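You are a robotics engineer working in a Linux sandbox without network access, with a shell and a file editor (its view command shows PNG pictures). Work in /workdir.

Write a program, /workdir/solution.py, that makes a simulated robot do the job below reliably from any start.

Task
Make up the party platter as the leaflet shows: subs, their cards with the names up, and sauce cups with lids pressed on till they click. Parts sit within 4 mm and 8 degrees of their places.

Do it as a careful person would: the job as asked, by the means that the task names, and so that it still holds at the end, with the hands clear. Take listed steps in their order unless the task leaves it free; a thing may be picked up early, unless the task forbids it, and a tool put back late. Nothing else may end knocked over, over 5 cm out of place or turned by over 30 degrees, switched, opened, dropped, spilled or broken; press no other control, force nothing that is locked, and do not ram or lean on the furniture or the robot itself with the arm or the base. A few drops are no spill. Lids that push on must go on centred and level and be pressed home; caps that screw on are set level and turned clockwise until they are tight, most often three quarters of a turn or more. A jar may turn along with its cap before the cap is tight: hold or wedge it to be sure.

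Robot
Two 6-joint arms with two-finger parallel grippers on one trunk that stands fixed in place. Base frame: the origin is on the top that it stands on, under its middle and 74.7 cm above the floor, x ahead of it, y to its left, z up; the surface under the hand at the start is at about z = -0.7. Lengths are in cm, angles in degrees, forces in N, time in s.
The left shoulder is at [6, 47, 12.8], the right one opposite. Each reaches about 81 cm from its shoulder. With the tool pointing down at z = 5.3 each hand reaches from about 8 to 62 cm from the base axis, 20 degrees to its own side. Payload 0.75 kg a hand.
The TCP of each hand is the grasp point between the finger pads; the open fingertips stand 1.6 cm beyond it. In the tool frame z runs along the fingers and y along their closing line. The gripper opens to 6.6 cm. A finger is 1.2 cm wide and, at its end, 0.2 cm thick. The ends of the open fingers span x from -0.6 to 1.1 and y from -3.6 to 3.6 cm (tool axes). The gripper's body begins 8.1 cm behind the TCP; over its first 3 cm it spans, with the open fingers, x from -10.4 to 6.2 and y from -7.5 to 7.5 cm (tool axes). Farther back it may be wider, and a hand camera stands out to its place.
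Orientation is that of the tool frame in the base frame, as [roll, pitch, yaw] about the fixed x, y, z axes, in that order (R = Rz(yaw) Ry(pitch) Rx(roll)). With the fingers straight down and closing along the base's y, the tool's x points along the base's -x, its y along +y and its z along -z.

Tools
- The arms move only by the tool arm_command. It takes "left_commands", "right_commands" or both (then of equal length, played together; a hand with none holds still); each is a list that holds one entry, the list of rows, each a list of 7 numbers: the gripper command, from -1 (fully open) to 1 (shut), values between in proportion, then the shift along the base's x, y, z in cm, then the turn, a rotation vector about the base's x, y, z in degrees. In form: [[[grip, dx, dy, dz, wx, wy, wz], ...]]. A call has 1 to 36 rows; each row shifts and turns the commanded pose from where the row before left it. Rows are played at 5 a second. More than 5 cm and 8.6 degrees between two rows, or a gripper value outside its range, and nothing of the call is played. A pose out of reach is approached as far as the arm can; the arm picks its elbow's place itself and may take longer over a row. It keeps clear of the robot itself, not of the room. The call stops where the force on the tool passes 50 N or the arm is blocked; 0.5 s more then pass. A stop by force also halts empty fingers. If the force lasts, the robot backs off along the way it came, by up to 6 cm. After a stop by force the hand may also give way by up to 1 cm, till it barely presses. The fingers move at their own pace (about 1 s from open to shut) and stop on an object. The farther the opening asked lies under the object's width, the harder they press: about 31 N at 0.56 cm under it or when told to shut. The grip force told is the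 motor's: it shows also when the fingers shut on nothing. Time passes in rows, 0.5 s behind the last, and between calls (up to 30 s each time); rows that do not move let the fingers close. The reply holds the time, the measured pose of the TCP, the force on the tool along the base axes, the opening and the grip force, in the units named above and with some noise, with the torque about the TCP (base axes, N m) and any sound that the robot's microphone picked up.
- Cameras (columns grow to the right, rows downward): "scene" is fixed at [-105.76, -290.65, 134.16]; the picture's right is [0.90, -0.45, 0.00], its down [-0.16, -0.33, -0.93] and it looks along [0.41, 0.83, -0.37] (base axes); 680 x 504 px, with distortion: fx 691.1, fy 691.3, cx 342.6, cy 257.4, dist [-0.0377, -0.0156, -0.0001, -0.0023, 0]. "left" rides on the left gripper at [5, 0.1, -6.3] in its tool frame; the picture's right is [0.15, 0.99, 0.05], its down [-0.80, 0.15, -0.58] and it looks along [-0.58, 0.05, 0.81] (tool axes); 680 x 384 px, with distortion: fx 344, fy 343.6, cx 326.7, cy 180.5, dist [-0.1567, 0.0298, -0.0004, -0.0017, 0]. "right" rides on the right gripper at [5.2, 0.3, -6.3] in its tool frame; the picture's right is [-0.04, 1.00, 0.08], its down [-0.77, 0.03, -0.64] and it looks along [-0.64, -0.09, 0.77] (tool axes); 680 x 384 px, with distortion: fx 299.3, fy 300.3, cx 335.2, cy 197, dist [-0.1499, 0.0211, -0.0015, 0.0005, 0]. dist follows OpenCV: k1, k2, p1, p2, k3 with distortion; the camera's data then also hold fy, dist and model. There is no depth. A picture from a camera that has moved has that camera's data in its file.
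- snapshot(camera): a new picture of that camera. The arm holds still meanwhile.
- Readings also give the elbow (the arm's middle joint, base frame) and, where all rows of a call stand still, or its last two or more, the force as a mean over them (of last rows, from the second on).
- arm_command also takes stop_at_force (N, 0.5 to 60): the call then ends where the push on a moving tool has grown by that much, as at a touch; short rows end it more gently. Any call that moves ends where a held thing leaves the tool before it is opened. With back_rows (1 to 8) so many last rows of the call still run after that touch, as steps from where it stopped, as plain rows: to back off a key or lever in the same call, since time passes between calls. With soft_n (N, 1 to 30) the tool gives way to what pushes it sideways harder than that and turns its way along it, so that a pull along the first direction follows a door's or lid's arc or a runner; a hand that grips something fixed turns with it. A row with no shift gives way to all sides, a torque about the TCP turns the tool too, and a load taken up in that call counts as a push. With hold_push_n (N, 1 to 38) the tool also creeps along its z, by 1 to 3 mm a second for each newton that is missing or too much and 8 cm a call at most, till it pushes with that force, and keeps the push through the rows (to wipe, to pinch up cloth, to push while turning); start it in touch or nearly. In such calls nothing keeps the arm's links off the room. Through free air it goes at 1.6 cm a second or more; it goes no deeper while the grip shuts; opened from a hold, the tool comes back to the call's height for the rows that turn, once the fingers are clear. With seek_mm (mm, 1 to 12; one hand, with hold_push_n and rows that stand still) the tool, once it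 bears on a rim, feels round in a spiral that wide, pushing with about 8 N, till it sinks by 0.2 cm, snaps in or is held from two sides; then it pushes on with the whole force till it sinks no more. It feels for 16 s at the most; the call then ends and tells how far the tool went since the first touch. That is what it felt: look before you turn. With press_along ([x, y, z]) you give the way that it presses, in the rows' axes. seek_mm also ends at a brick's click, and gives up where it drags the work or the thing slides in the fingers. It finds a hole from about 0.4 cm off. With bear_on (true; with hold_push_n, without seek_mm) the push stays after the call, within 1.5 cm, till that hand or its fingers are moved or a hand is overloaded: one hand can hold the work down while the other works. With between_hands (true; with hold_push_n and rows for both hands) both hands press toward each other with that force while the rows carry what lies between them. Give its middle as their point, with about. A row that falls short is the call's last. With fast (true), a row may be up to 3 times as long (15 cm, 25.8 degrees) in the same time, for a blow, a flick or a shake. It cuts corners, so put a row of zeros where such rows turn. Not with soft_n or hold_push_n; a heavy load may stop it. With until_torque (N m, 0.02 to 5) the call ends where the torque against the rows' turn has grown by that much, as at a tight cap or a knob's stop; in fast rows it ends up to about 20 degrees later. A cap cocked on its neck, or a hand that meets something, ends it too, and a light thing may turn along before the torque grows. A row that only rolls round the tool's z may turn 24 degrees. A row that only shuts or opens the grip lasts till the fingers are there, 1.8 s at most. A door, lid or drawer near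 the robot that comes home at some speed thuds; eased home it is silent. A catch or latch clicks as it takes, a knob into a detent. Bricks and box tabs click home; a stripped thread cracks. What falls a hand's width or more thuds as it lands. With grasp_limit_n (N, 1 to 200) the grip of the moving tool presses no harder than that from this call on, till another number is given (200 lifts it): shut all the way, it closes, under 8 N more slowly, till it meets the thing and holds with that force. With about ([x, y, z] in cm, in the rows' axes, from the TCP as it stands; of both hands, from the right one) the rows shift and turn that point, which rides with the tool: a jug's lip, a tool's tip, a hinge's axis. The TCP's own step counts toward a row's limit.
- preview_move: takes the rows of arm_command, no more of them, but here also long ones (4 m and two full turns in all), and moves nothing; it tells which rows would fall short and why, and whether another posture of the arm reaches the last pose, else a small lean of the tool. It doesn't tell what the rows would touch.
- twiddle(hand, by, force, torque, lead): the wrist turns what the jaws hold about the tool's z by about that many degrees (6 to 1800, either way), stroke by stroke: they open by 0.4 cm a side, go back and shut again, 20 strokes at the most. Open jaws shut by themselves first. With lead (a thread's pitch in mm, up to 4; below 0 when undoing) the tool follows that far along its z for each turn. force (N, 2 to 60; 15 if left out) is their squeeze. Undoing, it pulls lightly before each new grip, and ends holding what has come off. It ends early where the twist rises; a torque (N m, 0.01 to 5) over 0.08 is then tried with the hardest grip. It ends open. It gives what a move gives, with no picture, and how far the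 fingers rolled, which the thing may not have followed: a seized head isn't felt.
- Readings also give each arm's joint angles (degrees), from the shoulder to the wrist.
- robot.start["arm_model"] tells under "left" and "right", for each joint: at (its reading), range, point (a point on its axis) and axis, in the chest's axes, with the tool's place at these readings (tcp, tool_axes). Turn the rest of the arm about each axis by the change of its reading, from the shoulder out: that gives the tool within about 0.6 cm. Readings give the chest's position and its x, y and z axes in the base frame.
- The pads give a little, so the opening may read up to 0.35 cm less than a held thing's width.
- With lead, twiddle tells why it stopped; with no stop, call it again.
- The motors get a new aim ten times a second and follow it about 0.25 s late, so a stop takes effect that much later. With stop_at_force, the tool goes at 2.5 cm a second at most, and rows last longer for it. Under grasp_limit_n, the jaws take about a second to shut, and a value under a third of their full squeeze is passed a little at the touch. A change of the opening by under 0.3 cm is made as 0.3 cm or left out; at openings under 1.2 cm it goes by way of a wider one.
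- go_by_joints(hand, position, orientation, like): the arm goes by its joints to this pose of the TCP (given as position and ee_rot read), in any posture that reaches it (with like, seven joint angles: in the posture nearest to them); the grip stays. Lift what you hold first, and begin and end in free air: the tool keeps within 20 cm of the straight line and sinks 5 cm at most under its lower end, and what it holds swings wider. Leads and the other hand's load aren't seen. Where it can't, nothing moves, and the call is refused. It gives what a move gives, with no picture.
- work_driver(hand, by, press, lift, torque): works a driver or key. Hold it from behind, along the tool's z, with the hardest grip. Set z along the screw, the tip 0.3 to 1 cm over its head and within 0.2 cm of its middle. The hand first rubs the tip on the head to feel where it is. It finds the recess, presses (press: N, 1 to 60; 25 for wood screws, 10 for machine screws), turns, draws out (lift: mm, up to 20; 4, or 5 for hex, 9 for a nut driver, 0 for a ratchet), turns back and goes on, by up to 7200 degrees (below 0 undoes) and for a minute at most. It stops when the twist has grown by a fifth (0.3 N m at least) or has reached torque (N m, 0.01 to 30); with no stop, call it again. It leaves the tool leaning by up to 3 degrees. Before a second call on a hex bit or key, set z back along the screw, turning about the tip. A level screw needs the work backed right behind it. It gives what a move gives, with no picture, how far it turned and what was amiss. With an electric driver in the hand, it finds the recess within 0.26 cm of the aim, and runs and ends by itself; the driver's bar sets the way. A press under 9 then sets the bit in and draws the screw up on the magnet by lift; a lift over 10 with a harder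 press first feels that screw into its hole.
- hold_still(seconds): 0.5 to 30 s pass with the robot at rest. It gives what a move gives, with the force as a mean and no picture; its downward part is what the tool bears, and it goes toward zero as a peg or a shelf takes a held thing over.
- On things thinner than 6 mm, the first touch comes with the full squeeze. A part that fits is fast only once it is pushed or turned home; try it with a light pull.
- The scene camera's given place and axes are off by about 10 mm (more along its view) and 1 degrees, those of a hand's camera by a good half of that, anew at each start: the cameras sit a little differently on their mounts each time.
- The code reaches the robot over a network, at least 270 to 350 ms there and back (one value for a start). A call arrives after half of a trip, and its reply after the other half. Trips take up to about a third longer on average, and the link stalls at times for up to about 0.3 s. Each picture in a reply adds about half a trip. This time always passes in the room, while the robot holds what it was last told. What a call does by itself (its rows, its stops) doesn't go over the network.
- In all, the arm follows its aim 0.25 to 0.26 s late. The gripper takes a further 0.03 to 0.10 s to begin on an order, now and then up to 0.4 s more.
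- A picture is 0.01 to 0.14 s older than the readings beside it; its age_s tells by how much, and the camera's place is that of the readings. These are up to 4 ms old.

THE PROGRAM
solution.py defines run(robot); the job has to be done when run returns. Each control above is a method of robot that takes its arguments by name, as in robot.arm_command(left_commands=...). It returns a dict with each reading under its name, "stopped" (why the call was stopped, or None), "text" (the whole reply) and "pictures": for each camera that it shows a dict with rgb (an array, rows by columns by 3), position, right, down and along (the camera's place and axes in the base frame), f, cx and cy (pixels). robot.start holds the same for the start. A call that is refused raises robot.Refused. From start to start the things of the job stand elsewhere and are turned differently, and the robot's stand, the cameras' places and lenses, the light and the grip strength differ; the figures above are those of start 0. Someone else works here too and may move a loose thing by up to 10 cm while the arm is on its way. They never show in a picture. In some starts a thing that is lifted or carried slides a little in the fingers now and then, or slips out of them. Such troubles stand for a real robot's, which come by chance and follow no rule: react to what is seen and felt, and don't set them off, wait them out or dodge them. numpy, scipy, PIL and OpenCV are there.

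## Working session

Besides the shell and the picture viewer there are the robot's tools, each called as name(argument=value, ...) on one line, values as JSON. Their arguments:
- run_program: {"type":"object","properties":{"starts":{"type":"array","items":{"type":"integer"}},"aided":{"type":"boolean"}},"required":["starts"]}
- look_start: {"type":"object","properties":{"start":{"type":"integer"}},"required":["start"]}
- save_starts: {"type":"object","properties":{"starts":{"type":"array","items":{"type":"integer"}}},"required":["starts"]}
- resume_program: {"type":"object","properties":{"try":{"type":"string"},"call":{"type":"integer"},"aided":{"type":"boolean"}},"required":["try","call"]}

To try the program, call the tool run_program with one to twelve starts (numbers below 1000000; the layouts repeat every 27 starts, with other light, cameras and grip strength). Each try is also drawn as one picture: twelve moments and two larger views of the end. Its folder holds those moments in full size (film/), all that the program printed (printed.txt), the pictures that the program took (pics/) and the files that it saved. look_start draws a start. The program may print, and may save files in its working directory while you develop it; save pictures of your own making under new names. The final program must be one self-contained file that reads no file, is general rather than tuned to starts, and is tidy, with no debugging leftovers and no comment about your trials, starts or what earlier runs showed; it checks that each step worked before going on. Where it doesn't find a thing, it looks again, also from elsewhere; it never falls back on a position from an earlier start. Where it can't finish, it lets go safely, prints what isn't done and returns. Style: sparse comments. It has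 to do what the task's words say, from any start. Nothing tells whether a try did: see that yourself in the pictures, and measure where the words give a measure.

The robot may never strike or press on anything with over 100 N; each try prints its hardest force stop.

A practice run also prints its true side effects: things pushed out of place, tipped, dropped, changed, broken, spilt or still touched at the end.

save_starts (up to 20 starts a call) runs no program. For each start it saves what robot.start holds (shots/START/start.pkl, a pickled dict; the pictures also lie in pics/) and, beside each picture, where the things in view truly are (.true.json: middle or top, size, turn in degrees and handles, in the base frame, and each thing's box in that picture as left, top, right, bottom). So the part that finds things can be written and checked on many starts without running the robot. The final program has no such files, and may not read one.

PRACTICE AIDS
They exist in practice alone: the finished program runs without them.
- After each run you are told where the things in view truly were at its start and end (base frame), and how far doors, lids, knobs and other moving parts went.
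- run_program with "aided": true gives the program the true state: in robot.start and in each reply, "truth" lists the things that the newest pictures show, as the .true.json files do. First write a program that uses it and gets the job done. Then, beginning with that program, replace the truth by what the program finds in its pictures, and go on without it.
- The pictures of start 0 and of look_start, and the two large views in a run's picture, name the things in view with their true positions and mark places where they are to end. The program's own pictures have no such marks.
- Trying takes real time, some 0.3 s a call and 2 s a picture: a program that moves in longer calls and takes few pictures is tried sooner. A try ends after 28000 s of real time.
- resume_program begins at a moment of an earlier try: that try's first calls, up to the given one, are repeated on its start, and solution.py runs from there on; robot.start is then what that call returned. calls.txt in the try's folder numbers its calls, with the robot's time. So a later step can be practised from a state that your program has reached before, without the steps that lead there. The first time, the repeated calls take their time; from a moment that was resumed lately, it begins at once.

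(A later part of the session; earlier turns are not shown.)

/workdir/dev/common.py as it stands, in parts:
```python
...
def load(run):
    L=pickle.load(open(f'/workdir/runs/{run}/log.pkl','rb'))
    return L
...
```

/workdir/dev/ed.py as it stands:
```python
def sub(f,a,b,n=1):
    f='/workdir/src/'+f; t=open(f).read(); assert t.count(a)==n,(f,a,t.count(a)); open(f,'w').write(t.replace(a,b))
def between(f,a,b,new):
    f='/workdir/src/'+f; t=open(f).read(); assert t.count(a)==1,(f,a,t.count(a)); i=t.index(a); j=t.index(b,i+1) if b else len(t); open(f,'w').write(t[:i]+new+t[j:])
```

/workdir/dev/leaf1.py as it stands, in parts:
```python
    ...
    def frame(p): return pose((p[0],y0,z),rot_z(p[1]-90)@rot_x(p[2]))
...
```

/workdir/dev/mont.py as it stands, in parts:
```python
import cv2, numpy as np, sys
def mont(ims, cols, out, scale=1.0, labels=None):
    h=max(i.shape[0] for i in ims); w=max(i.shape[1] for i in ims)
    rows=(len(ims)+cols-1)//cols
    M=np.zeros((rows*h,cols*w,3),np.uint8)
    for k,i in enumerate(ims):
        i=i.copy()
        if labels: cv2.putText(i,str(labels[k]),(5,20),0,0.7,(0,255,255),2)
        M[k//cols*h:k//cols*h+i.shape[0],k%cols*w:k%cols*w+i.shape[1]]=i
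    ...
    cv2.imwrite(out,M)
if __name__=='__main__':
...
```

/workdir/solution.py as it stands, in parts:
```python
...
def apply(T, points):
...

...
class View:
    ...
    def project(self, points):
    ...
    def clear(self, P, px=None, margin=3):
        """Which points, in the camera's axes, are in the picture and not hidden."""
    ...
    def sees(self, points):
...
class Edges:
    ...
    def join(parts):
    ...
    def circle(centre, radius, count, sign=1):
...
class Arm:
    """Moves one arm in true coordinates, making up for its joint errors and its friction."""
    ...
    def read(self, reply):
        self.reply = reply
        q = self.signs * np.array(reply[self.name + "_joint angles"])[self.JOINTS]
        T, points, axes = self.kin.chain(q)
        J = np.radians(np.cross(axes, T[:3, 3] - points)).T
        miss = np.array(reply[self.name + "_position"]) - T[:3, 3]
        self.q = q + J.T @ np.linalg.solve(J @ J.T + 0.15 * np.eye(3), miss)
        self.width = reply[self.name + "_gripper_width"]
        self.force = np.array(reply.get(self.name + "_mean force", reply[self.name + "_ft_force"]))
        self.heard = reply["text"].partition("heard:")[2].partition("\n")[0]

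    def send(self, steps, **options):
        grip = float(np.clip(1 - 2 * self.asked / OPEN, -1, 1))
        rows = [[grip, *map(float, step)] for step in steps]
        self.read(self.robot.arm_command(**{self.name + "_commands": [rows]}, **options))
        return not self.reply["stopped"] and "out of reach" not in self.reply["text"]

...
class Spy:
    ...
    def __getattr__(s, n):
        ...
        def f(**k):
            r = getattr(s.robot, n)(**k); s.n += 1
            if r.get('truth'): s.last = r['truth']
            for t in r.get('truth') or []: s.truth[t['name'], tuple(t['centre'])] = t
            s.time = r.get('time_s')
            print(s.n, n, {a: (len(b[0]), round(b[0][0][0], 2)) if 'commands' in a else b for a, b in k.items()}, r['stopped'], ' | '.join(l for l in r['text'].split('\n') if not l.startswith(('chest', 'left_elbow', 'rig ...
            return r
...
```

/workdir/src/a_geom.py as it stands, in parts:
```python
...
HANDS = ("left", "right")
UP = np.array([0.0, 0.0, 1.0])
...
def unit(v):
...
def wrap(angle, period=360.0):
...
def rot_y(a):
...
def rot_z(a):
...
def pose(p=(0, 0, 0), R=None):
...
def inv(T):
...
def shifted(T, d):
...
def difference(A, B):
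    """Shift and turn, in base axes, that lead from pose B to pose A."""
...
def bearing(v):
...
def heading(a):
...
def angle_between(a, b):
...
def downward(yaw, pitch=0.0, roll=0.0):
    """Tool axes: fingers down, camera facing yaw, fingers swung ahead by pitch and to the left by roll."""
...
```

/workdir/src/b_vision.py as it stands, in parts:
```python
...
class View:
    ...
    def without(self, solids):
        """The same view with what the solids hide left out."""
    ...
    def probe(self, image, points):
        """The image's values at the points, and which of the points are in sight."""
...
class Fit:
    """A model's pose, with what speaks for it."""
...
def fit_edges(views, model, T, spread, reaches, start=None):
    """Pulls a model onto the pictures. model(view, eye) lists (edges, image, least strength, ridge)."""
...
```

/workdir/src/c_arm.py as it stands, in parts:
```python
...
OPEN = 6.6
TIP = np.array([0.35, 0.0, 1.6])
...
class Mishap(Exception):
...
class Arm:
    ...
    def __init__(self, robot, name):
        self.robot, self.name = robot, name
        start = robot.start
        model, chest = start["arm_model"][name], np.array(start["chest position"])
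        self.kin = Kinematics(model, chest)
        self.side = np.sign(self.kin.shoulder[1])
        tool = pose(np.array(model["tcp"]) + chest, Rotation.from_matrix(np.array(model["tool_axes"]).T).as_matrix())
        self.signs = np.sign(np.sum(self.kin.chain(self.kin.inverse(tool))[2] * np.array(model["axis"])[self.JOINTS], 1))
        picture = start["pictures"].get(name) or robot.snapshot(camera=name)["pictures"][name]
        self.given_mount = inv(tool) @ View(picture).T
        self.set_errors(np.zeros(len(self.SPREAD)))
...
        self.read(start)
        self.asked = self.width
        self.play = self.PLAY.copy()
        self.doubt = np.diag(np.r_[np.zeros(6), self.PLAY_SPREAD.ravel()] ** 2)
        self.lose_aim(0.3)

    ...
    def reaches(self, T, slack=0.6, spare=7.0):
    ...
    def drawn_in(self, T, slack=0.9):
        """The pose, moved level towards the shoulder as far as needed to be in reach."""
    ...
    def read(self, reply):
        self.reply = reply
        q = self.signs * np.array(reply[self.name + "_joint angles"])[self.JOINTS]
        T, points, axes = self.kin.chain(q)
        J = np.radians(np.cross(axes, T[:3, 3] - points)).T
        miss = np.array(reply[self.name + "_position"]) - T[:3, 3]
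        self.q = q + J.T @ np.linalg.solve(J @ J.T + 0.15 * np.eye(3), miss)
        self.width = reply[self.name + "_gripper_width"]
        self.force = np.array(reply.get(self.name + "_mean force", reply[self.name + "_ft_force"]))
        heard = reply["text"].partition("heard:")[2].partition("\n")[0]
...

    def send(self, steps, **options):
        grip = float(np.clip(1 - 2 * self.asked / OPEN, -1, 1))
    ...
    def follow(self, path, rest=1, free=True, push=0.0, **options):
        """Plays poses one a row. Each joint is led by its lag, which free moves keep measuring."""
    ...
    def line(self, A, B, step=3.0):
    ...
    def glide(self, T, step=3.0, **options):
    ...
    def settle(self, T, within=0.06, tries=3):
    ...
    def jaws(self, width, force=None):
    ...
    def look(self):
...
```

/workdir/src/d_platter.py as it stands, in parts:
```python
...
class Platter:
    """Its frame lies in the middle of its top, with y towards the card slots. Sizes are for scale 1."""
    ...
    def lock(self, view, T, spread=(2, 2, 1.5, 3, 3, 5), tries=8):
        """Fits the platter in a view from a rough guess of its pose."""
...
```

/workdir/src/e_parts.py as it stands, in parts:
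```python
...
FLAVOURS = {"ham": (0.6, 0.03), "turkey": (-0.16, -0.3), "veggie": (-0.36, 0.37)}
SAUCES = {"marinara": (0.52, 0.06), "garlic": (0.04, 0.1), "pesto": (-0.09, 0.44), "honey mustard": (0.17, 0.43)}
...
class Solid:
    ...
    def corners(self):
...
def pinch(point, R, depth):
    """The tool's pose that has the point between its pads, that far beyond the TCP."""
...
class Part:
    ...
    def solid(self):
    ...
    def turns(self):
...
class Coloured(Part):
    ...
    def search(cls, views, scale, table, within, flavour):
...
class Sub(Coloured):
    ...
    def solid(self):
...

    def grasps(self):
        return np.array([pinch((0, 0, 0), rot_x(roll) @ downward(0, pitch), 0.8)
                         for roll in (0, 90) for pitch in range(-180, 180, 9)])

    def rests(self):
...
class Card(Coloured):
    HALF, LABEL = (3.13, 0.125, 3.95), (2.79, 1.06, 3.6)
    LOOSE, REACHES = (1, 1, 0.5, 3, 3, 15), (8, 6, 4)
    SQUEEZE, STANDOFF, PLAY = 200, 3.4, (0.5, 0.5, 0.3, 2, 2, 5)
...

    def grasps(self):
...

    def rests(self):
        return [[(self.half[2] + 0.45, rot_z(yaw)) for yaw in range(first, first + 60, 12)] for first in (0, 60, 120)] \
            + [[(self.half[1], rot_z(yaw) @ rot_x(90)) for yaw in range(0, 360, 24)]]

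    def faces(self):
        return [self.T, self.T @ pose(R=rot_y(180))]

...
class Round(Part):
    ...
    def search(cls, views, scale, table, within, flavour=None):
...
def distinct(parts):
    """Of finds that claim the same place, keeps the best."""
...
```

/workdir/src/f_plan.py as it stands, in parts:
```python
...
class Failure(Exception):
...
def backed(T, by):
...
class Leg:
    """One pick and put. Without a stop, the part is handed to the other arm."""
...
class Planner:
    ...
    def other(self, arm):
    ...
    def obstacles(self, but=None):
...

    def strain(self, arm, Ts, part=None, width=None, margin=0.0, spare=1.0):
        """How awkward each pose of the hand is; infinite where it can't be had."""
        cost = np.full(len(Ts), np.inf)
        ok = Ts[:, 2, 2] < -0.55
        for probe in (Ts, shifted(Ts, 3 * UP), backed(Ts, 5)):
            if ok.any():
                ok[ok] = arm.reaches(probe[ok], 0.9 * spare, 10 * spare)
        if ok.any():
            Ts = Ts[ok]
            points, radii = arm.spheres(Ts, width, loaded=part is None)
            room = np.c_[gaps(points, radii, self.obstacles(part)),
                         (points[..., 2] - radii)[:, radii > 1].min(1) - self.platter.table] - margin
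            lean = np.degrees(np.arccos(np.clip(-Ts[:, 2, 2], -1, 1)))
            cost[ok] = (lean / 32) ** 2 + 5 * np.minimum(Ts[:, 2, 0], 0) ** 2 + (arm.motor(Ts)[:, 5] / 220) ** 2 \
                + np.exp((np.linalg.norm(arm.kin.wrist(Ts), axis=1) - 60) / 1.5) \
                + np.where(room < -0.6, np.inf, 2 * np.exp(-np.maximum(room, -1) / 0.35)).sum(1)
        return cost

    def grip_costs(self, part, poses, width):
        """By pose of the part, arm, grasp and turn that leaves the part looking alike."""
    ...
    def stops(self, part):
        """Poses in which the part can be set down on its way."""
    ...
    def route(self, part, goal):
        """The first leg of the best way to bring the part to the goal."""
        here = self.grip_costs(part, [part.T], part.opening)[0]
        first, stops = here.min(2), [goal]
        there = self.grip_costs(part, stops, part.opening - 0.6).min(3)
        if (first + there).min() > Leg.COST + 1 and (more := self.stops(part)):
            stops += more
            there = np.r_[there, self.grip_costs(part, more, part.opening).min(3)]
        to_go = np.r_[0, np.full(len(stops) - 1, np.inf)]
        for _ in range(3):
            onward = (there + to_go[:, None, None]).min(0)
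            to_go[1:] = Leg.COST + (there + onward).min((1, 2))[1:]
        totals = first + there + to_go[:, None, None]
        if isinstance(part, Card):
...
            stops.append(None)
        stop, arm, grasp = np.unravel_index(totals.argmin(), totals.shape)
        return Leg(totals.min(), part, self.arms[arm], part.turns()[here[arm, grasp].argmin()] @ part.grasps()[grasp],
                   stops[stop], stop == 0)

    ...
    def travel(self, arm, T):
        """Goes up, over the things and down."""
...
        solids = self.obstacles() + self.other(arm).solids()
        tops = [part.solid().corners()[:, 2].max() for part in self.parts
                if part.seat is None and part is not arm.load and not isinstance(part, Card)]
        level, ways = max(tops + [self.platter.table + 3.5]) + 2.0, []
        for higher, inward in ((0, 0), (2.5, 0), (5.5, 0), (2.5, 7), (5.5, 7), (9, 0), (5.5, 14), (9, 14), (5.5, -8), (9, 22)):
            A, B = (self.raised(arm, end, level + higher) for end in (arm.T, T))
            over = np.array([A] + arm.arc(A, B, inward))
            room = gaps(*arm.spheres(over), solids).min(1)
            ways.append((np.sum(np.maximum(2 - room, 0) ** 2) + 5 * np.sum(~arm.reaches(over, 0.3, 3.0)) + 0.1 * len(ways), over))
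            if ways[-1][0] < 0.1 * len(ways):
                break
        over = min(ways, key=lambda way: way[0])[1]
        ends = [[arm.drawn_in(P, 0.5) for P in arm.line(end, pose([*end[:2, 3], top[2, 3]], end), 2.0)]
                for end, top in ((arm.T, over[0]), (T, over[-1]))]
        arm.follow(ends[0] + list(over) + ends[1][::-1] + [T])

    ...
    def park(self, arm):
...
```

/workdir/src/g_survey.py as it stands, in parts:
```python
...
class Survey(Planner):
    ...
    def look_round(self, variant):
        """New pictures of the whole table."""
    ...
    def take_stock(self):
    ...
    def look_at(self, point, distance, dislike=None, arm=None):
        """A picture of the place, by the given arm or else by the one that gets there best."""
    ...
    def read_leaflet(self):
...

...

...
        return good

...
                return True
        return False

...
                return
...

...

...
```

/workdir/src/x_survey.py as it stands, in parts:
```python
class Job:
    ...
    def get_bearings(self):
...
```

```bash
cd /workdir/dev; python3 - <<'E'
from ed import *
between('f_plan.py','            aslant = np.where','            stops.append(None)','''            totals = np.r_[totals, [first + Card.GIVING + Leg.COST + (there[0] + Card.TAKING).min(1)[::-1, None]]]
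''')
sub('e_parts.py','''
    def grasps(self):
        return np.array([pinch((-pitch / 27 * self.scale, 0, self.half[2] - 1.3), downward(0, pitch), 0.8)
                         for pitch in range(-45, 46, 9)])''','''    # Two hands fit on a card only where they lean well apart.
    LEANS = np.arange(-45, 46, 9)
    GIVING, TAKING = np.where(abs(LEANS) > 40, 0, np.inf), np.where(abs(LEANS) > 30, 0, np.inf)

    def grasps(self):
        return np.array([pinch((-lean / 27 * self.scale, 0, self.half[2] - 1.3), downward(0, lean), 0.8)
                         for lean in self.LEANS])''')
open('/workdir/src/g_survey.py','a').write('''
    def visible(self, view, but=None):
        hiding = [part.solid() for part in self.parts if part is not but and not isinstance(part, Lid)]
        return view.without(hiding + self.arms[view.hand == HANDS[0]].solids())

    def confirm(self, part, view, reaches=(22, 14, 9, 6, 4)):
        """Whether the part shows about where it is thought to be; if so its pose is brought up to date."""
        fit = fit_edges([self.visible(view, part)], part.model, part.T, part.PLAY, reaches)
        if good := fit.share > 0.6 and fit.hits > 20:
            part.T, part.fit = fit.T, fit
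        return good

    def pick_out(self, part, views, radius):
        old = part.at[:2].copy()
        for find in distinct(self.search(type(part), part.flavour, views, lambda p: np.linalg.norm(p[:2] - old) < radius)):
            known = any(np.linalg.norm(find.at - other.at) < 3 for other in self.parts if other is not part)
            if not known and not (isinstance(part, Cup) and np.linalg.norm(find.colour - part.colour) > 0.2):
                part.T, part.fit, part.seat = find.T, find.fit, None
                return True
        return False

    def find_again(self, part):
        point, views = np.r_[part.at[:2], self.platter.table + 2], []
        for distance in (20, 22, 25, 28):
            seen_from = np.array([view.tool[:3, 0] for view in views] + [np.zeros(3)])
            views.append(self.look_at(point, distance, lambda Ts: 2 * (Ts[:, :3, 0] @ seen_from.T).max(1)))
            if len(views) > 1 and self.pick_out(part, views, 22):
                return
        if not any(self.pick_out(part, self.look_round(variant), 200) for variant in (0, 1)):
            raise Failure(f"the {part} is nowhere to be seen")

    def platter_in(self, view, least=25):
        """The platter's pose as this view has it, if it shows where it is thought to be."""
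        fit = fit_edges([self.visible(view)], self.platter.model, self.platter.T,
                        (0.7, 0.7, 0.1, 0.3, 0.3, 1.5), (20, 14, 9, 6, 4, 3))
        return fit.T if fit.share > 0.62 and fit.hits > least else None

    def move_platter(self, T):
        self.platter.T = pose((*T[:2, 3], self.platter.T[2, 3]), rot_z(bearing(T[:3, 0])))
        for part in self.parts:
            if part.seat is not None:
                part.T = self.platter.T @ part.seat

    def find_platter_again(self):
        arms = [arm for arm in self.arms if not arm.load]
        for distance, way, arm in itertools.product((25, 31), (0, 70, -70), arms):
            view = self.look_at(self.platter.T[:3, 3], distance, lambda Ts: Ts[:, :3, 0] @ heading(way), arm)
            old = self.platter.T
            for guess in (lambda: old, lambda: self.platter.lock(view, old).T, lambda: self.platter.search(view).T):
                self.move_platter(guess())
                if (T := self.platter_in(view, 70)) is not None:
                    return self.move_platter(T)
            self.move_platter(old)
        raise Failure("the platter can't be found again")
''')
E
cat > ../src/h_hands.py <<'E'


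# ---------------------------------------------------------------- handling

class Hands(Survey):
    """Picks parts up and puts them down, looking before each move that has to be exact."""

    def inspect(self, part, arm, like):
        """A look at the part from well above, with the hand turned much as in the given pose."""
        def dislike(Ts):
            edge_on = (Ts[:, :3, 0] @ part.T[:3, 0]) ** 2 if isinstance(part, Card) else 0
            return 3 * edge_on - np.sum(Ts[:, :3, :3] * like[:3, :3], (1, 2)) / 2

        return self.look_at(part.at, 15, dislike, arm)

    def close_on(self, arm, part, grasp):
        """From the standoff: looks, goes in and grips."""
        arm.settle(backed(part.T @ grasp, part.STANDOFF), 0.15, 1)
        before = part.T
        if not self.confirm(part, arm.look(), (16, 10, 6, 4)):
            raise Mishap(f"the {part} isn't between the fingers")
        if isinstance(part, Round):
            part.T = pose(part.at, before)
        T = part.T @ grasp
        if not arm.reaches(T, 0.3, 2.0):
            raise Mishap(f"the {part} lies out of reach")
        arm.glide(backed(T, part.STANDOFF - 0.5), 0.5)
        arm.settle(backed(T, part.STANDOFF - 0.5))
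        arm.glide(T, 0.5, free=False, rest=2)
        if (inv(arm.T) @ T)[2, 3] > 0.45:
            raise Mishap(f"the fingers don't get round the {part}")
        arm.jaws(0, part.SQUEEZE)
        width = 2 * np.abs(grasp[:3, 1]) @ part.half if isinstance(part, Coloured) else 2 * part.half[0]
        if not max(width - 0.65, 0.04) < arm.width < width + 0.55:
            raise Mishap(f"the {part} wasn't gripped")
        arm.load, arm.hold = part, inv(arm.T) @ part.T
        arm.hold[1, 3] = 0

    def pick(self, arm, part, grasp):
        self.travel(arm, backed(part.T @ grasp, part.STANDOFF))
        self.close_on(arm, part, grasp)
        part.seat = None
        arm.glide(shifted(arm.T, 2.5 * UP), 0.7)

    def release(self, arm):
        part, arm.load = arm.load, None
        arm.jaws(min(arm.width + (1.2 if arm.width > 1 else 1.8), OPEN))
        arm.glide(backed(arm.T, part.STANDOFF), 0.8)

    def carry(self, arm, target, above):
        Ts = target @ arm.load.turns() @ inv(arm.hold)
        costs = self.strain(arm, Ts, arm.load, arm.width + 1, spare=0.4)
        if costs.min() > 60:
            raise Mishap(f"the {arm.load} can't be put down as it is held")
        T = shifted(Ts[costs.argmin()], above * UP)
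        self.travel(arm, T)
        arm.settle(T, 0.15, 1)

    @staticmethod
    def turned_like(part, target):
        Ts = target @ part.turns()
        return Ts[np.sum(Ts[:, :3, :3] * part.T[:3, :3], (1, 2)).argmax()]

    def check_hold(self, arm, views):
        """Sees how the load sits in the fingers, which it may have slid or swung in."""
        part, tool = arm.load, views[0].tool
        spread = (0.3, 0.3, 0.3, 3, 3, 0.01 if isinstance(part, Round) else 3)
        best = Fit(tool @ arm.hold)
        for drop, swing in itertools.product((0, 0.5, 1.0), (0, 12, -12)):
            T = shifted(tool @ pose(R=rot_y(swing)) @ arm.hold, -drop * UP)
            fit = fit_edges(views, part.model, T, spread, (14, 9, 6, 4))
            best = fit if fit.merit > 1.1 * best.merit else best
            if best.share > 0.75:
                break
        if best.share < 0.45:
            raise Mishap(f"the {part} doesn't show in the hand")
        part.T, arm.hold = best.T, inv(tool) @ best.T

    @staticmethod
    def lower(arm, T, step=0.25):
        arm.glide(T, step, free=False, rest=2)
        return arm.T[2, 3] - T[2, 3] < 0.35

    def set_aside(self, arm, stop):
        self.carry(arm, stop, 1.2)
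        self.check_hold(arm, [arm.look()])
        T = self.turned_like(arm.load, stop) @ inv(arm.hold)
        arm.glide(shifted(T, 0.6 * UP), 0.5)
        self.lower(arm, T)
        self.release(arm)

    def set_in(self, arm, place):
        """Lowers the load into its hollow or onto its cup."""
        for _ in range(4):
            self.carry(arm, self.platter.T @ place.T, place.depth + 1.1)
            view = arm.look()
            self.check_hold(arm, [view])
            if (platter := self.platter_in(view)) is None:
                self.park(arm)
                self.find_platter_again()
                self.park(self.other(arm))
                continue
            T = self.turned_like(arm.load, platter @ place.T) @ inv(arm.hold)
            above = shifted(T, (place.depth + 0.25) * UP)
            arm.glide(above, 0.3)
            arm.settle(above, 0.05)
            if self.lower(arm, shifted(T, place.depth / 2 * UP)) and self.lower(arm, T):
                return self.release(arm)
        raise Mishap(f"the {arm.load} doesn't go into its place")

    def hand_over(self, giver, goal):
        card, taker = giver.load, self.other(giver)
        Ts = np.array([pose((x, y, self.platter.table + 16), rot_z(yaw))
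                       for x in (22, 28, 34) for y in (-5, 0, 5) for yaw in range(0, 360, 15)])
        options = []
        for grasp, later in zip(card.grasps(), self.grip_costs(card, [goal], 1.8)[0, self.arms.index(taker)].min(1) + Card.TAKING):
            grasp = card.turns()[int(grasp[0, 2] * inv(giver.hold)[0, 2] > 0)] @ grasp
            costs = later + self.strain(giver, Ts @ inv(giver.hold)) + self.strain(taker, Ts @ grasp, card, card.opening) / 3
            options.append((costs.min(), Ts[costs.argmin()], grasp))
        cost, T, grasp = min(options, key=lambda option: option[0])
        if cost > 60:
            raise Mishap(f"the {card} can't be handed over")
        self.travel(giver, T @ inv(giver.hold))
        self.check_hold(giver, [giver.look(), self.visible(self.watch(taker, card), card)])
        taker.asked = card.opening
        self.travel(taker, backed(card.T @ grasp, 12))
        taker.glide(backed(card.T @ grasp, card.STANDOFF), 1.5)
        self.close_on(taker, card, grasp)
        self.release(giver)
        giver.glide(backed(giver.T, 8), 2)
        self.park(giver)
        return taker

    def watch(self, arm, card):
        """A look at the face of a card that the other hand holds."""
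        front = self.platter.T[:3, 3] - card.at if card.at[2] < self.platter.table + 12 else -card.at
        way = unit(card.T[:3, 1] * np.sign(card.T[:3, 1] @ front) + 0.9 * UP)
        return self.look_at(card.at, 22, lambda Ts: -12 * unit((Ts @ arm.mount)[:, :3, 3] - card.at) @ way, arm)

    def sight_card(self, arm):
        """Looks with both hands. Gives the platter's pose as the holding hand is to meet it."""
        own, across = arm.look(), self.other(arm).look()
        platter, seen = self.platter_in(own), self.platter_in(across)
        if platter is not None and seen is not None:
            across.T = platter @ inv(seen) @ across.T
        self.check_hold(arm, [self.visible(view, arm.load) for view in (own, across)])
        return seen if platter is None else platter

    def peck(self, arm, slot, offsets):
        """Feels for the slot with one corner of the card, then rocks the card upright and home."""
        card = arm.load
        slot = self.turned_like(card, slot)
        side = 1 if inv(arm.hold)[0, 3] > 0 else -1
        hold, (hx, _, hz), depth = arm.hold, card.half, Platter.DEPTH * card.scale

        def at(inset, aside, height, tilt):
            corner = pose((side * (hx - inset), aside, height), rot_y(side * tilt))
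            return slot @ corner @ pose((-side * hx, 0, hz)) @ inv(hold)

        def short_of(start, *stages):
            path = []
            for *end, rows in stages:
                path += [at(*key) for key in np.linspace(start, end, rows + 1)[1:]]
                start = end
            arm.follow(path, rest=2, free=False)
            return card.at[2] - (path[-1] @ hold)[2, 3]

        for y in offsets:
            over, inside = (0.6, y, 0.3, 9), (0.6, y, -0.55, 9)
            arm.glide(at(*over), 0.4)
            arm.settle(at(*over), 0.03, 2)
            if short_of(over, (*inside, 6)) < 0.28:
                rocked = short_of(inside, (-0.3, y, -0.6, 9, 5), (-0.3, y, -0.65, 0, 8)) < 0.4
                return rocked and short_of((-0.3, y, -0.65, 0), (-0.05, y, -depth, 0, 4)) < 0.35
        return False

    def slot_in(self, arm, place):
        card, watcher = arm.load, self.other(arm)
        for _ in range(3):
            self.park(watcher)
            self.carry(arm, self.platter.T @ place.T, place.depth + 1.0)
            self.watch(watcher, card)
            for spacing in (0.06, 0.09, 0.05, 0.12, 0.07):
                if (platter := self.sight_card(arm)) is None:
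                    break
                if self.peck(arm, platter @ place.T, spacing * np.array([0, 1, -1, 2, -2, 3, -3])):
                    platter = self.sight_card(arm)
                    if platter is not None and place.holds(inv(platter) @ card.T):
                        return self.release(arm)
                arm.glide(shifted(arm.T, ((self.platter.T @ place.T)[2, 3] + place.depth + 1.0 - card.at[2]) * UP), 0.5)
            self.park(watcher)
            self.park(arm)
            self.find_platter_again()
        raise Mishap(f"the {card} doesn't go into its slot")

    def press(self, arm, lid):
        """Pushes on the middle of the lid with shut fingertips, harder and harder till it clicks."""
        top = lid.at + lid.half[2] * UP
        R = arm.T[:3, :3]
        T = pose(top - R @ (TIP - [np.clip(5 * R[2, 0], -0.5, 0.5), 0, 0]), R)
        arm.jaws(0, 200)
        arm.glide(shifted(T, 0.4 * UP), 0.5)
        arm.settle(shifted(T, 0.4 * UP))
        arm.glide(T, 0.2, free=False)
        for force in (5, 10, 15, 21, 27, 33, 39):
            if not arm.clicked:
                arm.follow([shifted(T, -0.15 * UP)], rest=2, free=False, push=force)
        arm.follow([T, T] + arm.line(T, shifted(T, 2 * UP), 0.7))
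        arm.asked = OPEN
        return arm.clicked
E
cat > ../src/i_job.py <<'E'


# ---------------------------------------------------------------- the job

class Place:
    """Where a part belongs, in the platter's frame. A lid's place follows its cup's."""

    def __init__(self, kind, flavour, point, scale, under=None):
        self.kind, self.flavour, self.under, self.part = kind, flavour, under, None
        self.depth = (kind.HALF[2] if under else Platter.DEPTH) * scale
        self.bed = pose(np.multiply(point, scale) + (kind.HALF[2] * scale - self.depth) * UP)

    def __str__(self):
        return f"lid of the {self.under}" if self.under else f"{self.flavour} {self.kind.__name__.lower()}"

    @property
    def T(self):
        if not self.under:
            return self.bed
        cup = self.under.part
        return pose((*cup.seat[:2, 3], self.under.bed[2, 3] + cup.half[2]))

    def holds(self, seat):
        off = seat[:3, 3] - self.T[:3, 3]
        turned = abs(wrap(bearing(seat[:3, 0]), 180)) if issubclass(self.kind, Coloured) else 0
        return np.hypot(*off[:2]) < 0.3 and abs(off[2]) < 0.35 and max(turned, angle_between(seat[:3, 2], UP)) < 6


class Job(Hands):
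    def plan_steps(self):
        (columns, sauces), scale = self.read_leaflet(), self.platter.scale
        subs = [[Place(Sub, f, point, scale) for point in Platter.POCKETS[columns.index(f)]] for f in FLAVOURS]
        cards = [Place(Card, f, Platter.SLOTS[columns.index(f)], scale) for f in FLAVOURS]
        cups = [Place(Cup, f, Platter.WELLS[sauces.index(f)], scale) for f in SAUCES]
        return subs + [cards] + [[cup] for cup in cups] + [[Place(Lid, None, (0, 0, 0), scale, cup)] for cup in cups]

    def best_leg(self, place):
        spare = [p for p in self.parts if isinstance(p, place.kind) and p.flavour == place.flavour and p.seat is None]
        if not spare:
            raise Failure(f"no {place} was found")
        return min((self.route(part, self.platter.T @ place.T) for part in spare), key=lambda leg: leg.cost)

    def check_seat(self, arm, part, place):
        part.T = self.turned_like(part, self.platter.T @ place.T)
        view = self.inspect(part, arm, arm.T)
        platter = self.platter_in(view)
        if platter is None or not self.confirm(part, view):
            raise Mishap(f"the {part} doesn't show in its place")
        seat = inv(platter) @ part.T
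        if not place.holds(seat):
            raise Mishap(f"the {part} sits askew")
        self.move_platter(platter)
        return seat

    def make_leg(self, leg, place):
        arm, part, before = leg.arm, leg.part, leg.part.T
        arm.asked = OPEN
        if not self.confirm(part, self.inspect(part, arm, part.T @ leg.grasp)):
            return self.find_again(part)
        if isinstance(part, Round):
            part.T = pose(part.at, before)
        leg = self.route(part, self.platter.T @ place.T)
        if leg.cost > 200:
            raise Mishap(f"there is no way to take the {part}")
        arm, leg.arm.asked = leg.arm, part.opening
        self.park(self.other(arm))
        self.pick(arm, part, leg.grasp)
        if leg.stop is None:
            arm = self.hand_over(arm, self.platter.T @ place.T)
        elif not leg.last:
            return self.set_aside(arm, leg.stop)
        arm.clicked = False
        (self.slot_in if isinstance(part, Card) else self.set_in)(arm, place)
        if isinstance(part, Lid):
            if not self.press(arm, part):
                raise Mishap(f"the {place} didn't click")
            part.seat = place.T
        else:
            part.seat = self.check_seat(arm, part, place)
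        place.part = part

    def let_go(self):
        """Sets down whatever the hands hold, and draws them back."""
        for arm in self.arms:
            if arm.load and arm.width > min(arm.load.half) and (stops := self.stops(arm.load)):
                drop = arm.load.solid().corners()[:, 2].min() - self.platter.table
                Ts = np.array([shifted(arm.T, (*(stop[:2, 3] - arm.load.at[:2]), -drop)) for stop in stops])
                costs = self.strain(arm, Ts, arm.load)
                if costs.min() < 60:
                    self.travel(arm, shifted(Ts[costs.argmin()], 1.5 * UP))
                    self.lower(arm, Ts[costs.argmin()])
            arm.load = None
            if arm.asked == 0:
                arm.jaws(min(arm.width + 2, OPEN))
            arm.glide(arm.drawn_in(backed(arm.T, 4)), 1)

    def fill(self, place):
        for _ in range(12):
            try:
                self.make_leg(self.best_leg(place), place)
            except Mishap as mishap:
                print(f"Trying again: {mishap}")
                self.let_go()
            if place.part:
                return
        raise Failure(f"the {place} couldn't be put in place")

    def work(self, steps):
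        for step in steps:
            while empty := [place for place in step if not place.part]:
                self.fill(max(empty, key=lambda place: self.best_leg(place).cost))
        for arm in self.arms:
            self.park(arm)
E
python3 - <<'E'
from ed import *
sub('f_plan.py','part=None, width=None, margin=0.0):','part=None, width=None, margin=0.0, spare=1.0):')
sub('f_plan.py','arm.reaches(probe[ok], 0.8, 10.0)','arm.reaches(probe[ok], 0.9 * spare, 10 * spare)')
sub('c_arm.py','''        self.heard = reply["text"].partition("heard:")[2].partition("\\n")[0]
''','''        heard = reply["text"].partition("heard:")[2].partition("\\n")[0]
        self.clicked |= "snap" in heard or "click" in heard
        if self.load:
            self.load.T = self.T @ self.hold
''')
sub('c_arm.py','''        self.load = self.hold = None
''','')
sub('c_arm.py','''        self.read(start)
''','''        self.load, self.hold, self.clicked = None, None, False
        self.read(start)
''')
sub('f_plan.py','''        solids = self.obstacles() + self.other(arm).solids()
''','''        d = difference(T, arm.T)
        if np.hypot(*d[:2]) < 0.8 and np.linalg.norm(d[3:]) < 6:
            return arm.glide(T, 1.0)
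        solids = self.obstacles() + self.other(arm).solids()
''')
E
```

```text
(no output)
```

```bash
cd /workdir; mkdir -p old; mv src/x_e*.py src/x_survey.py old/; cp src/x_harness.py old/
cat > src/x_harness.py <<'E'


import pickle, time, sys, os, traceback
class Spy:
    def __init__(s, robot):
        s.robot, s.start, s.n, s.last, s.time = robot, robot.start, 0, [], 0
        s.log = open('log.txt', 'w', 1)
    def __getattr__(s, n):
        if n == 'Refused': return s.robot.Refused
        def f(**k):
            r = getattr(s.robot, n)(**k); s.n += 1
            if r.get('truth'): s.last = r['truth']
            s.time = r.get('time_s')
            heard = r['text'].partition('heard:')[2].partition('\n')[0]
            if r['stopped'] or heard or 'out of reach' in r['text']: print(s.n, '  !!' if r['stopped'] or 'snap' not in heard else '  ', r['stopped'], heard, 'out of reach' in r['text'] or '')
            print(s.n, n, {a: (len(b[0]), round(b[0][0][0], 2)) if 'commands' in a else b for a, b in k.items()}, r['stopped'], ' | '.join(l for l in r['text'].split('\n') if not l.startswith(('chest', 'left_elbow', 'right_elbow'))), file=s.log)
            return r
        return f

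class Pk(pickle.Pickler):
    def persistent_id(s, o):
        if isinstance(o, Spy): return 'spy'
        if isinstance(o, type) and globals().get(o.__name__) is o and o.__module__ == Spy.__module__: return o.__name__
class Unpk(pickle.Unpickler):
    def persistent_load(s, n): return s.spy if n == 'spy' else globals()[n]

def instrument(spy, job, steps):
    os.makedirs('ov', exist_ok=True); os.makedirs('ck', exist_ok=True)
    rec = open('rec.pkl', 'wb')
    def truth(p, T):
        kind = type(p).__name__.lower(); tp = [t for t in spy.last if 'platter' in t['name']]
        if tp and not hasattr(job, 'gauge'): job.gauge = job.platter.solid().T[:3, 3] - tp[0]['centre']
        g = getattr(job, 'gauge', 0)
        t = min((t for t in spy.last if t['name'].endswith(kind) and (kind == 'platter' or t['name'].startswith(p.flavour or ''))), key=lambda t: np.linalg.norm(t['centre'] - T[:3, 3]), default=None)
        if not t: return ''
        return f"| err {T[:3, 3] - g - t['centre']} yaw {wrap(bearing(T[:3, 0]) - t['yaw'], 180) * (not isinstance(p, Round)):.0f} tilt {angle_between(T[:3, 2], UP):.0f}/{t['tilt']}"
    look0 = Arm.look
    def look(a):
        v = look0(a); v.n = spy.n; return v
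    Arm.look = look
    fit0, last = fit_edges, []
    def fe(views, model, T, *a, **k):
        f = fit0(views, model, T, *a, **k); last.append((views, model, T, f)); del last[:-12]; return f
    globals()['fit_edges'] = fe
    def fitlog(name):
        f0 = getattr(Job, name)
        def f(s, *a, **k):
            last.clear()
            try: return f0(s, *a, **k)
            finally:
                if last:
                    views, model, _, fit = max(last, key=lambda l: l[3].merit); T = last[0][2]; p = getattr(model, '__self__', None) or a[0]
                    print(spy.n, '   ', name, p if isinstance(p, Part) else '', views[0].hand[0], len(last), fit.hits, round(fit.share, 2), difference(fit.T, T), truth(p, fit.T @ pose(-0.89 * p.scale * UP) if p is job.platter else fit.T))
                    for v in views:
                        im = np.ascontiguousarray(v.rgb[..., ::-1])
                        for TT, col in ((T, (255, 0, 255)), (fit.T, (255, 255, 0))):
                            for e, *_ in model(v, apply(inv(TT), v.T[:3, 3])):
                                P = apply(TT, e.points)
                                for q in v.project(P)[v.sees(P)]: cv2.circle(im, tuple(np.round(q * 8).astype(int)), 9, col, -1, cv2.LINE_AA, 3)
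                        cv2.imwrite(f'ov/{v.n:04d}_{name}.jpg', im)
                    Pk(rec).dump(dict(name=name, n=spy.n, part=p, T0=T, fit=fit, truth=spy.last, gauge=getattr(job, 'gauge', 0), platter=job.platter, parts=job.parts,
                                      views=[{k: (cv2.imencode('.png', x)[1] if k == 'free' else x) for k, x in v.__dict__.items() if k not in ('layers', 'grey', 'rgb')} for v in views])); rec.flush()
        setattr(Job, name, f)
    for name in FITS: fitlog(name)
    def say(name, fmt):
        f0 = getattr(job, name)
        def f(s, *a, **k):
            t = fmt(*a, **k)
            if t is not None: print(spy.n, name, t)
            return f0(*a, **k)
        setattr(Job, name, f)
    def leg(l, place):
        keep = job.views, job.sights; job.views = job.sights = []
        with open(f'ck/{spy.n}.pkl', 'wb') as o: Pk(o).dump((job, steps, spy.n))
        job.views, job.sights = keep
        return f'== {place} {l.arm.name} cost {l.cost:.1f} last {l.last} at {l.part.at} lean {angle_between((l.part.T @ l.grasp)[:3, 2], -UP):.0f} t {spy.time}'
    say('make_leg', leg)
    for name in ('find_again', 'find_platter_again', 'let_go', 'hand_over', 'look_round', 'set_aside'): say(name, lambda *a, **k: '')
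    say('release', lambda a: f'w {a.width}')
    follow0 = Arm.follow
    def follow(a, path, rest=1, free=True, push=0.0, **k):
        follow0(a, path, rest, free, push, **k)
        d = difference(a.T, path[-1])
        if not free or np.linalg.norm(d[:3]) > 0.7: print(spy.n, '      move' + ' OFF' * free, len(path), d, 'F', a.force.round(), push or '')
    Arm.follow = follow

def final(spy, job, steps):
    seen = {}
    for arm in job.arms:
        job.look_at(job.platter.T[:3, 3], 26, None, arm)
        for t in spy.last: seen[t['name'], tuple(t['centre'])] = t
    for arm in job.arms: job.park(arm)
    tp = [t for t in seen.values() if 'platter' in t['name']][0]; P = inv(pose(tp['centre'], rot_z(tp['yaw']))); out = []
    for place in sum(steps, []):
        bed = (place.under or place).bed[:3, 3]; nm = place.kind.__name__.lower()
        t = min((t for t in seen.values() if t['name'].endswith(nm) and t['name'].startswith(place.flavour or '')), key=lambda t: np.linalg.norm(apply(P, t['centre']) - bed), default=None)
        out.append(t and f"{nm}{np.linalg.norm((apply(P, t['centre']) - bed)[:2]) * 10:.0f}" + (f"/t{t['tilt']}" if t['tilt'] > 3 else ''))
    print('FINAL', *out)

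FITS = ('confirm', 'check_hold', 'platter_in')
def run(robot):
    np.set_printoptions(precision=2, suppress=True, linewidth=200)
    real = sys.stdout; sys.stdout = open('out.txt', 'w', 1); spy = Spy(robot); t0 = time.time()
    try:
        if RESUME:
            u = Unpk(open(RESUME, 'rb')); u.spy = spy; job, steps, spy.n = u.load()
        else:
            job = Job(spy); job.get_bearings(); job.take_stock(); steps = job.plan_steps()
            print('scale', round(job.platter.scale, 3), len(job.parts), 'parts')
        instrument(spy, job, steps)
        job.work(steps)
        print('DONE', spy.n, spy.time, round(time.time() - t0), round(time.process_time())); print('DONE', file=real)
        if spy.last: final(spy, job, steps)
    except Exception as e:
        traceback.print_exc(file=sys.stdout); print('FAILED', repr(e), file=real)
E
cat > build.sh <<'E'
#!/bin/bash
# build.sh [RUN CALL]
cd /workdir; (cat src/[a-w]_*.py src/x_harness.py; if [ -n "$1" ]; then echo "RESUME = '/workdir/runs/$1/ck/$2.pkl'"; else echo "RESUME = None"; fi) > solution.py; python3 -m py_compile solution.py; rm -rf __pycache__
E
./build.sh
```

```text
(no output)
```

run_program(starts=[0], aided=true)

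```text
start 0: the program ran to its end; ended at 617 s after 373 calls; force stops 0; side effects: none; picture: runs/020_start0/film.png
truly, at the start (base frame, cm): party platter middle [35.4, -4.3, 0.1], turned -88.0 degrees; ham sub middle [12.6, -1.2, 1.8], turned 5.0 degrees; ham sub middle [44.1, 43.9, 2.3], turned -166.0 degrees; ham card middle [41.7, -28.9, 3.6], turned -102.0 degrees; turkey sub middle [31.3, 20.2, 3.0], turned 2.0 degrees; turkey sub middle [41.3, 20.1, 3.0], turned 88.0 degrees; turkey card middle [51.0, -30.9, 3.6], turned -102.0 degrees; veggie sub middle [43.7, 31.0, 3.0], turned 176.0 degrees; veggie sub middle [24.3, 34.8, 3.0], turned 32.0 degrees; veggie card middle [46.3, -29.9, 3.6], turned -102.0 degrees; marinara sauce cup middle [28.2, -60.7, 1.0], turned -17.0 degrees; garlic sauce cup middle [19.7, -35.0, 1.0], turned -59.0 degrees; pesto sauce cup middle [17.9, -9.0, 1.0], turned -93.0 degrees; sauce lid middle [25.4, -48.9, -0.2], turned -170.0 degrees; sauce lid middle [59.9, -48.9, -0.2], turned 13.0 degrees; sauce lid middle [43.5, -44.8, -0.2], turned -66.0 degrees
truly, at the end (base frame, cm): party platter middle [35.4, -4.3, 0.1], turned -88.0 degrees; ham sub middle [41.1, 6.3, 2.2], turned -87.0 degrees; ham sub middle [44.1, 43.9, 2.3], turned -166.0 degrees; ham card middle [41.7, -28.9, 3.6], turned -102.0 degrees; turkey sub middle [31.3, 20.2, 3.0], turned 2.0 degrees; turkey sub middle [41.3, 20.1, 3.0], turned 88.0 degrees; turkey card middle [51.0, -30.9, 3.6], turned -102.0 degrees; veggie sub middle [43.7, 31.0, 3.0], turned 176.0 degrees; veggie sub middle [24.3, 34.8, 3.0], turned 32.0 degrees; veggie card middle [46.3, -29.9, 3.6], turned -102.0 degrees; marinara sauce cup middle [28.2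, -60.7, 1.0], turned -17.0 degrees; garlic sauce cup middle [19.7, -35.0, 1.0], turned -59.0 degrees; pesto sauce cup middle [17.9, -9.0, 1.0], turned -93.0 degrees; honey mustard sauce cup middle [18.8, -26.7, 1.0], turned -168.0 degrees; sauce lid middle [25.4, -48.9, -0.2], turned -170.0 degrees; sauce lid middle [59.9, -48.9, -0.2], turned 13.0 degrees
FAILED Blocked('out of reach')
```

```bash
cd /workdir; cut -c1-170 runs/020_start0/out.txt | head -42; echo ...; tail -22 runs/020_start0/out.txt | cut -c1-170; ls runs/020_start0
```

```text
scale 0.999 17 parts
109 make_leg == ham sub left cost 0.7 last True at [12.66 -1.07  1.74] lean 0 t 159.7
111     confirm ham sub l 1 39 0.97 [-0.05  0.02  0.19  1.05 -0.16  0.55] | err [-0.07 -0.16  0.22] yaw 1 tilt 1/0
113     confirm ham sub l 1 38 0.95 [-0.03 -0.01 -0.04 -0.57  0.05 -0.18] | err [-0.1  -0.17  0.19] yaw 0 tilt 1/0
118       move 9 [ 0.06 -0.07  0.02 -0.15 -0.09  0.06] F [-0. -1.  2.] 
123     check_hold ham sub l 9 37 0.73 [ 0.09 -0.33 -0.36 -3.07  0.98  0.08] | err [-0.04 -0.2  -0.26] yaw 1 tilt 3/1
123     platter_in  l 1 52 1.0 [-0.01  0.03  0.03 -0.07  0.22 -0.03] | err [-0.02  0.02  0.03] yaw 0 tilt 0/0
126       move 4 [ 0.01  0.01  0.18  0.07 -0.09  0.19] F [-0. -0.  3.] 
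127       move 4 [ 0.03 -0.15  0.4  -0.28 -0.11  0.19] F [ 0. -0.  5.] 
129     check_hold ham sub l 1 42 0.82 [ 0.   -0.14 -0.1   6.17 -0.24  0.43] | err [ 0.02 -0.26 -0.35] yaw -0 tilt 6/10
129     platter_in  l 1 47 1.0 [-0.03  0.    0.03 -0.03  0.1  -0.  ] | err [-0.03  0.    0.03] yaw 0 tilt 0/0
134       move 4 [ 0.03 -0.02  0.12  0.05  0.06  0.01] F [-2.  3.  2.] 
135       move 3 [ 0.1  -0.16  0.37 -0.33 -0.27 -0.1 ] F [ 1. -2.  3.] 
137     check_hold ham sub l 2 45 0.83 [-0.02  0.05  0.04  7.53 -0.24 -0.11] | err [-0.05 -0.2  -0.22] yaw 0 tilt 8/10
137     platter_in  l 1 97 0.99 [-0.03  0.04  0.04 -0.04  0.1   0.02] | err [-0.03  0.04  0.04] yaw 0 tilt 0/0
142       move 4 [ 0.01  0.1  -0.01  0.25 -0.1  -0.15] F [-1.  1.  3.] 
143       move 3 [ 0.04 -0.04  0.36 -0.05 -0.03  0.02] F [ 1. -0.  5.] 
145     check_hold ham sub l 9 36 0.71 [-0.04  0.31  0.18  9.26  0.48 -0.07] | err [-0.11  0.17 -0.01] yaw 0 tilt 9/10
145     platter_in  l 1 96 0.97 [-0.03  0.03  0.03 -0.04  0.02  0.02] | err [-0.03  0.03  0.03] yaw 0 tilt 0/0
150       move 4 [ 0.03 -0.12  0.02 -0.35 -0.01 -0.03] F [ 1. -1.  2.] 
151       move 3 [ 0.1  -0.05  0.06 -0.15 -0.35 -0.15] F [ 0. -1.  1.] 
151 release w 4.98
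155     platter_in  l 1 199 0.99 [-0.02  0.03  0.    0.02  0.02  0.03] | err [-0.02  0.03  0.  ] yaw 0 tilt 0/0
155     confirm ham sub l 1 37 0.93 [-0.03  0.45  0.56  3.89 -2.65  0.19] | err [-0.19  0.61  0.63] yaw 1 tilt 5/0
Trying again: the ham sub sits askew
155 let_go 
157 make_leg == ham sub left cost 0.8 last True at [41.08  7.03  2.74] lean 5 t 267.8
159     confirm ham sub l 1 38 0.95 [-0.    0.03  0.08  0.27 -1.02  0.18] | err [-0.19  0.65  0.71] yaw 1 tilt 6/0
161     confirm ham sub l 1 37 0.93 [ 0.03 -0.17 -0.19 -0.44  1.83 -0.47] | err [-0.16  0.48  0.52] yaw 0 tilt 4/0
164       move 9 [-0.1  -0.11  0.05  0.11  0.11 -0.31] F [ 1. -1.  2.] 
168     check_hold ham sub l 6 44 0.85 [ 0.11 -0.48 -0.66 -7.62  2.38  0.42] | err [ 0.05 -0.16 -0.17] yaw 1 tilt 8/4
168     platter_in  l 1 60 0.98 [ 0.    0.05  0.01 -0.08  0.05  0.01] | err [0.   0.05 0.01] yaw 0 tilt 0/0
172       move 4 [-0.03  0.09 -0.05 -0.07 -0.2  -0.14] F [ 1. -2.  3.] 
173       move 3 [ 0.06 -0.03  0.45 -0.07 -0.2  -0.13] F [-6.  7.  5.] 
176     check_hold ham sub l 1 50 0.96 [-0.03 -0.14 -0.17  5.53 -0.02  0.41] | err [-0.02 -0.25 -0.37] yaw -0 tilt 5/10
176     platter_in  l 1 52 1.0 [-0.01  0.02  0.03 -0.04  0.11  0.01] | err [-0.02  0.02  0.03] yaw 0 tilt 0/0
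181       move 4 [ 0.04  0.05 -0.07  0.23 -0.09  0.21] F [ 1. -0.  2.] 
182       move 3 [ 0.1  -0.12  0.34 -0.12 -0.12 -0.07] F [ 1. -1.  6.] 
182 release w 5.05
186     platter_in  l 1 195 0.99 [-0.02  0.01  0.02  0.02  0.01  0.03] | err [-0.02  0.02  0.02] yaw 0 tilt 0/0
186     confirm ham sub l 1 37 0.97 [ 0.    0.6   1.07 11.28 -0.37  0.59] | err [-0.16  0.46  0.44] yaw 0 tilt 11/10
Trying again: the ham sub sits askew
...
    job.work(steps)
    ~~~~~~~~^^^^^^^
  File "solution.py", line 1914, in work
    self.fill(max(empty, key=lambda place: self.best_leg(place).cost))
    ~~~~~~~~~^^^^^^^^^^^^^^^^^^^^^^^^^^^^^^^^^^^^^^^^^^^^^^^^^^^^^^^^^
  File "solution.py", line 1906, in fill
    self.let_go()
    ~~~~~~~~~~~^^
  File "solution.py", line 1986, in f
    return f0(*a, **k)
  File "solution.py", line 1898, in let_go
    arm.glide(arm.drawn_in(backed(arm.T, 4)), 1)
    ~~~~~~~~~^^^^^^^^^^^^^^^^^^^^^^^^^^^^^^^^^^^
  File "solution.py", line 611, in glide
    self.follow(self.line(self.T, T, step), **options)
    ~~~~~~~~~~~^^^^^^^^^^^^^^^^^^^^^^^^^^^^^^^^^^^^^^^
  File "solution.py", line 1998, in follow
    follow0(a, path, rest, free, push, **k)
    ~~~~~~~^^^^^^^^^^^^^^^^^^^^^^^^^^^^^^^^
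  File "solution.py", line 569, in follow
    raise Blocked(self.reply["stopped"] or "out of reach")
<run_path>.Blocked: out of reach
calls.txt
ck
film
film.png
log.txt
out.txt
ov
pics
printed.txt
rec.pkl
solution.py
```

```bash
cd /workdir/runs/020_start0; python3 ../../dev/mont.py /tmp/m.png 2 1 ov/0111_c* ov/0113_c* ov/0123_ch* ov/0129_ch* ov/0155_c* ov/0161_c*; grep -n '!!' out.txt | head
```

```text
143:373   !! None  True
```

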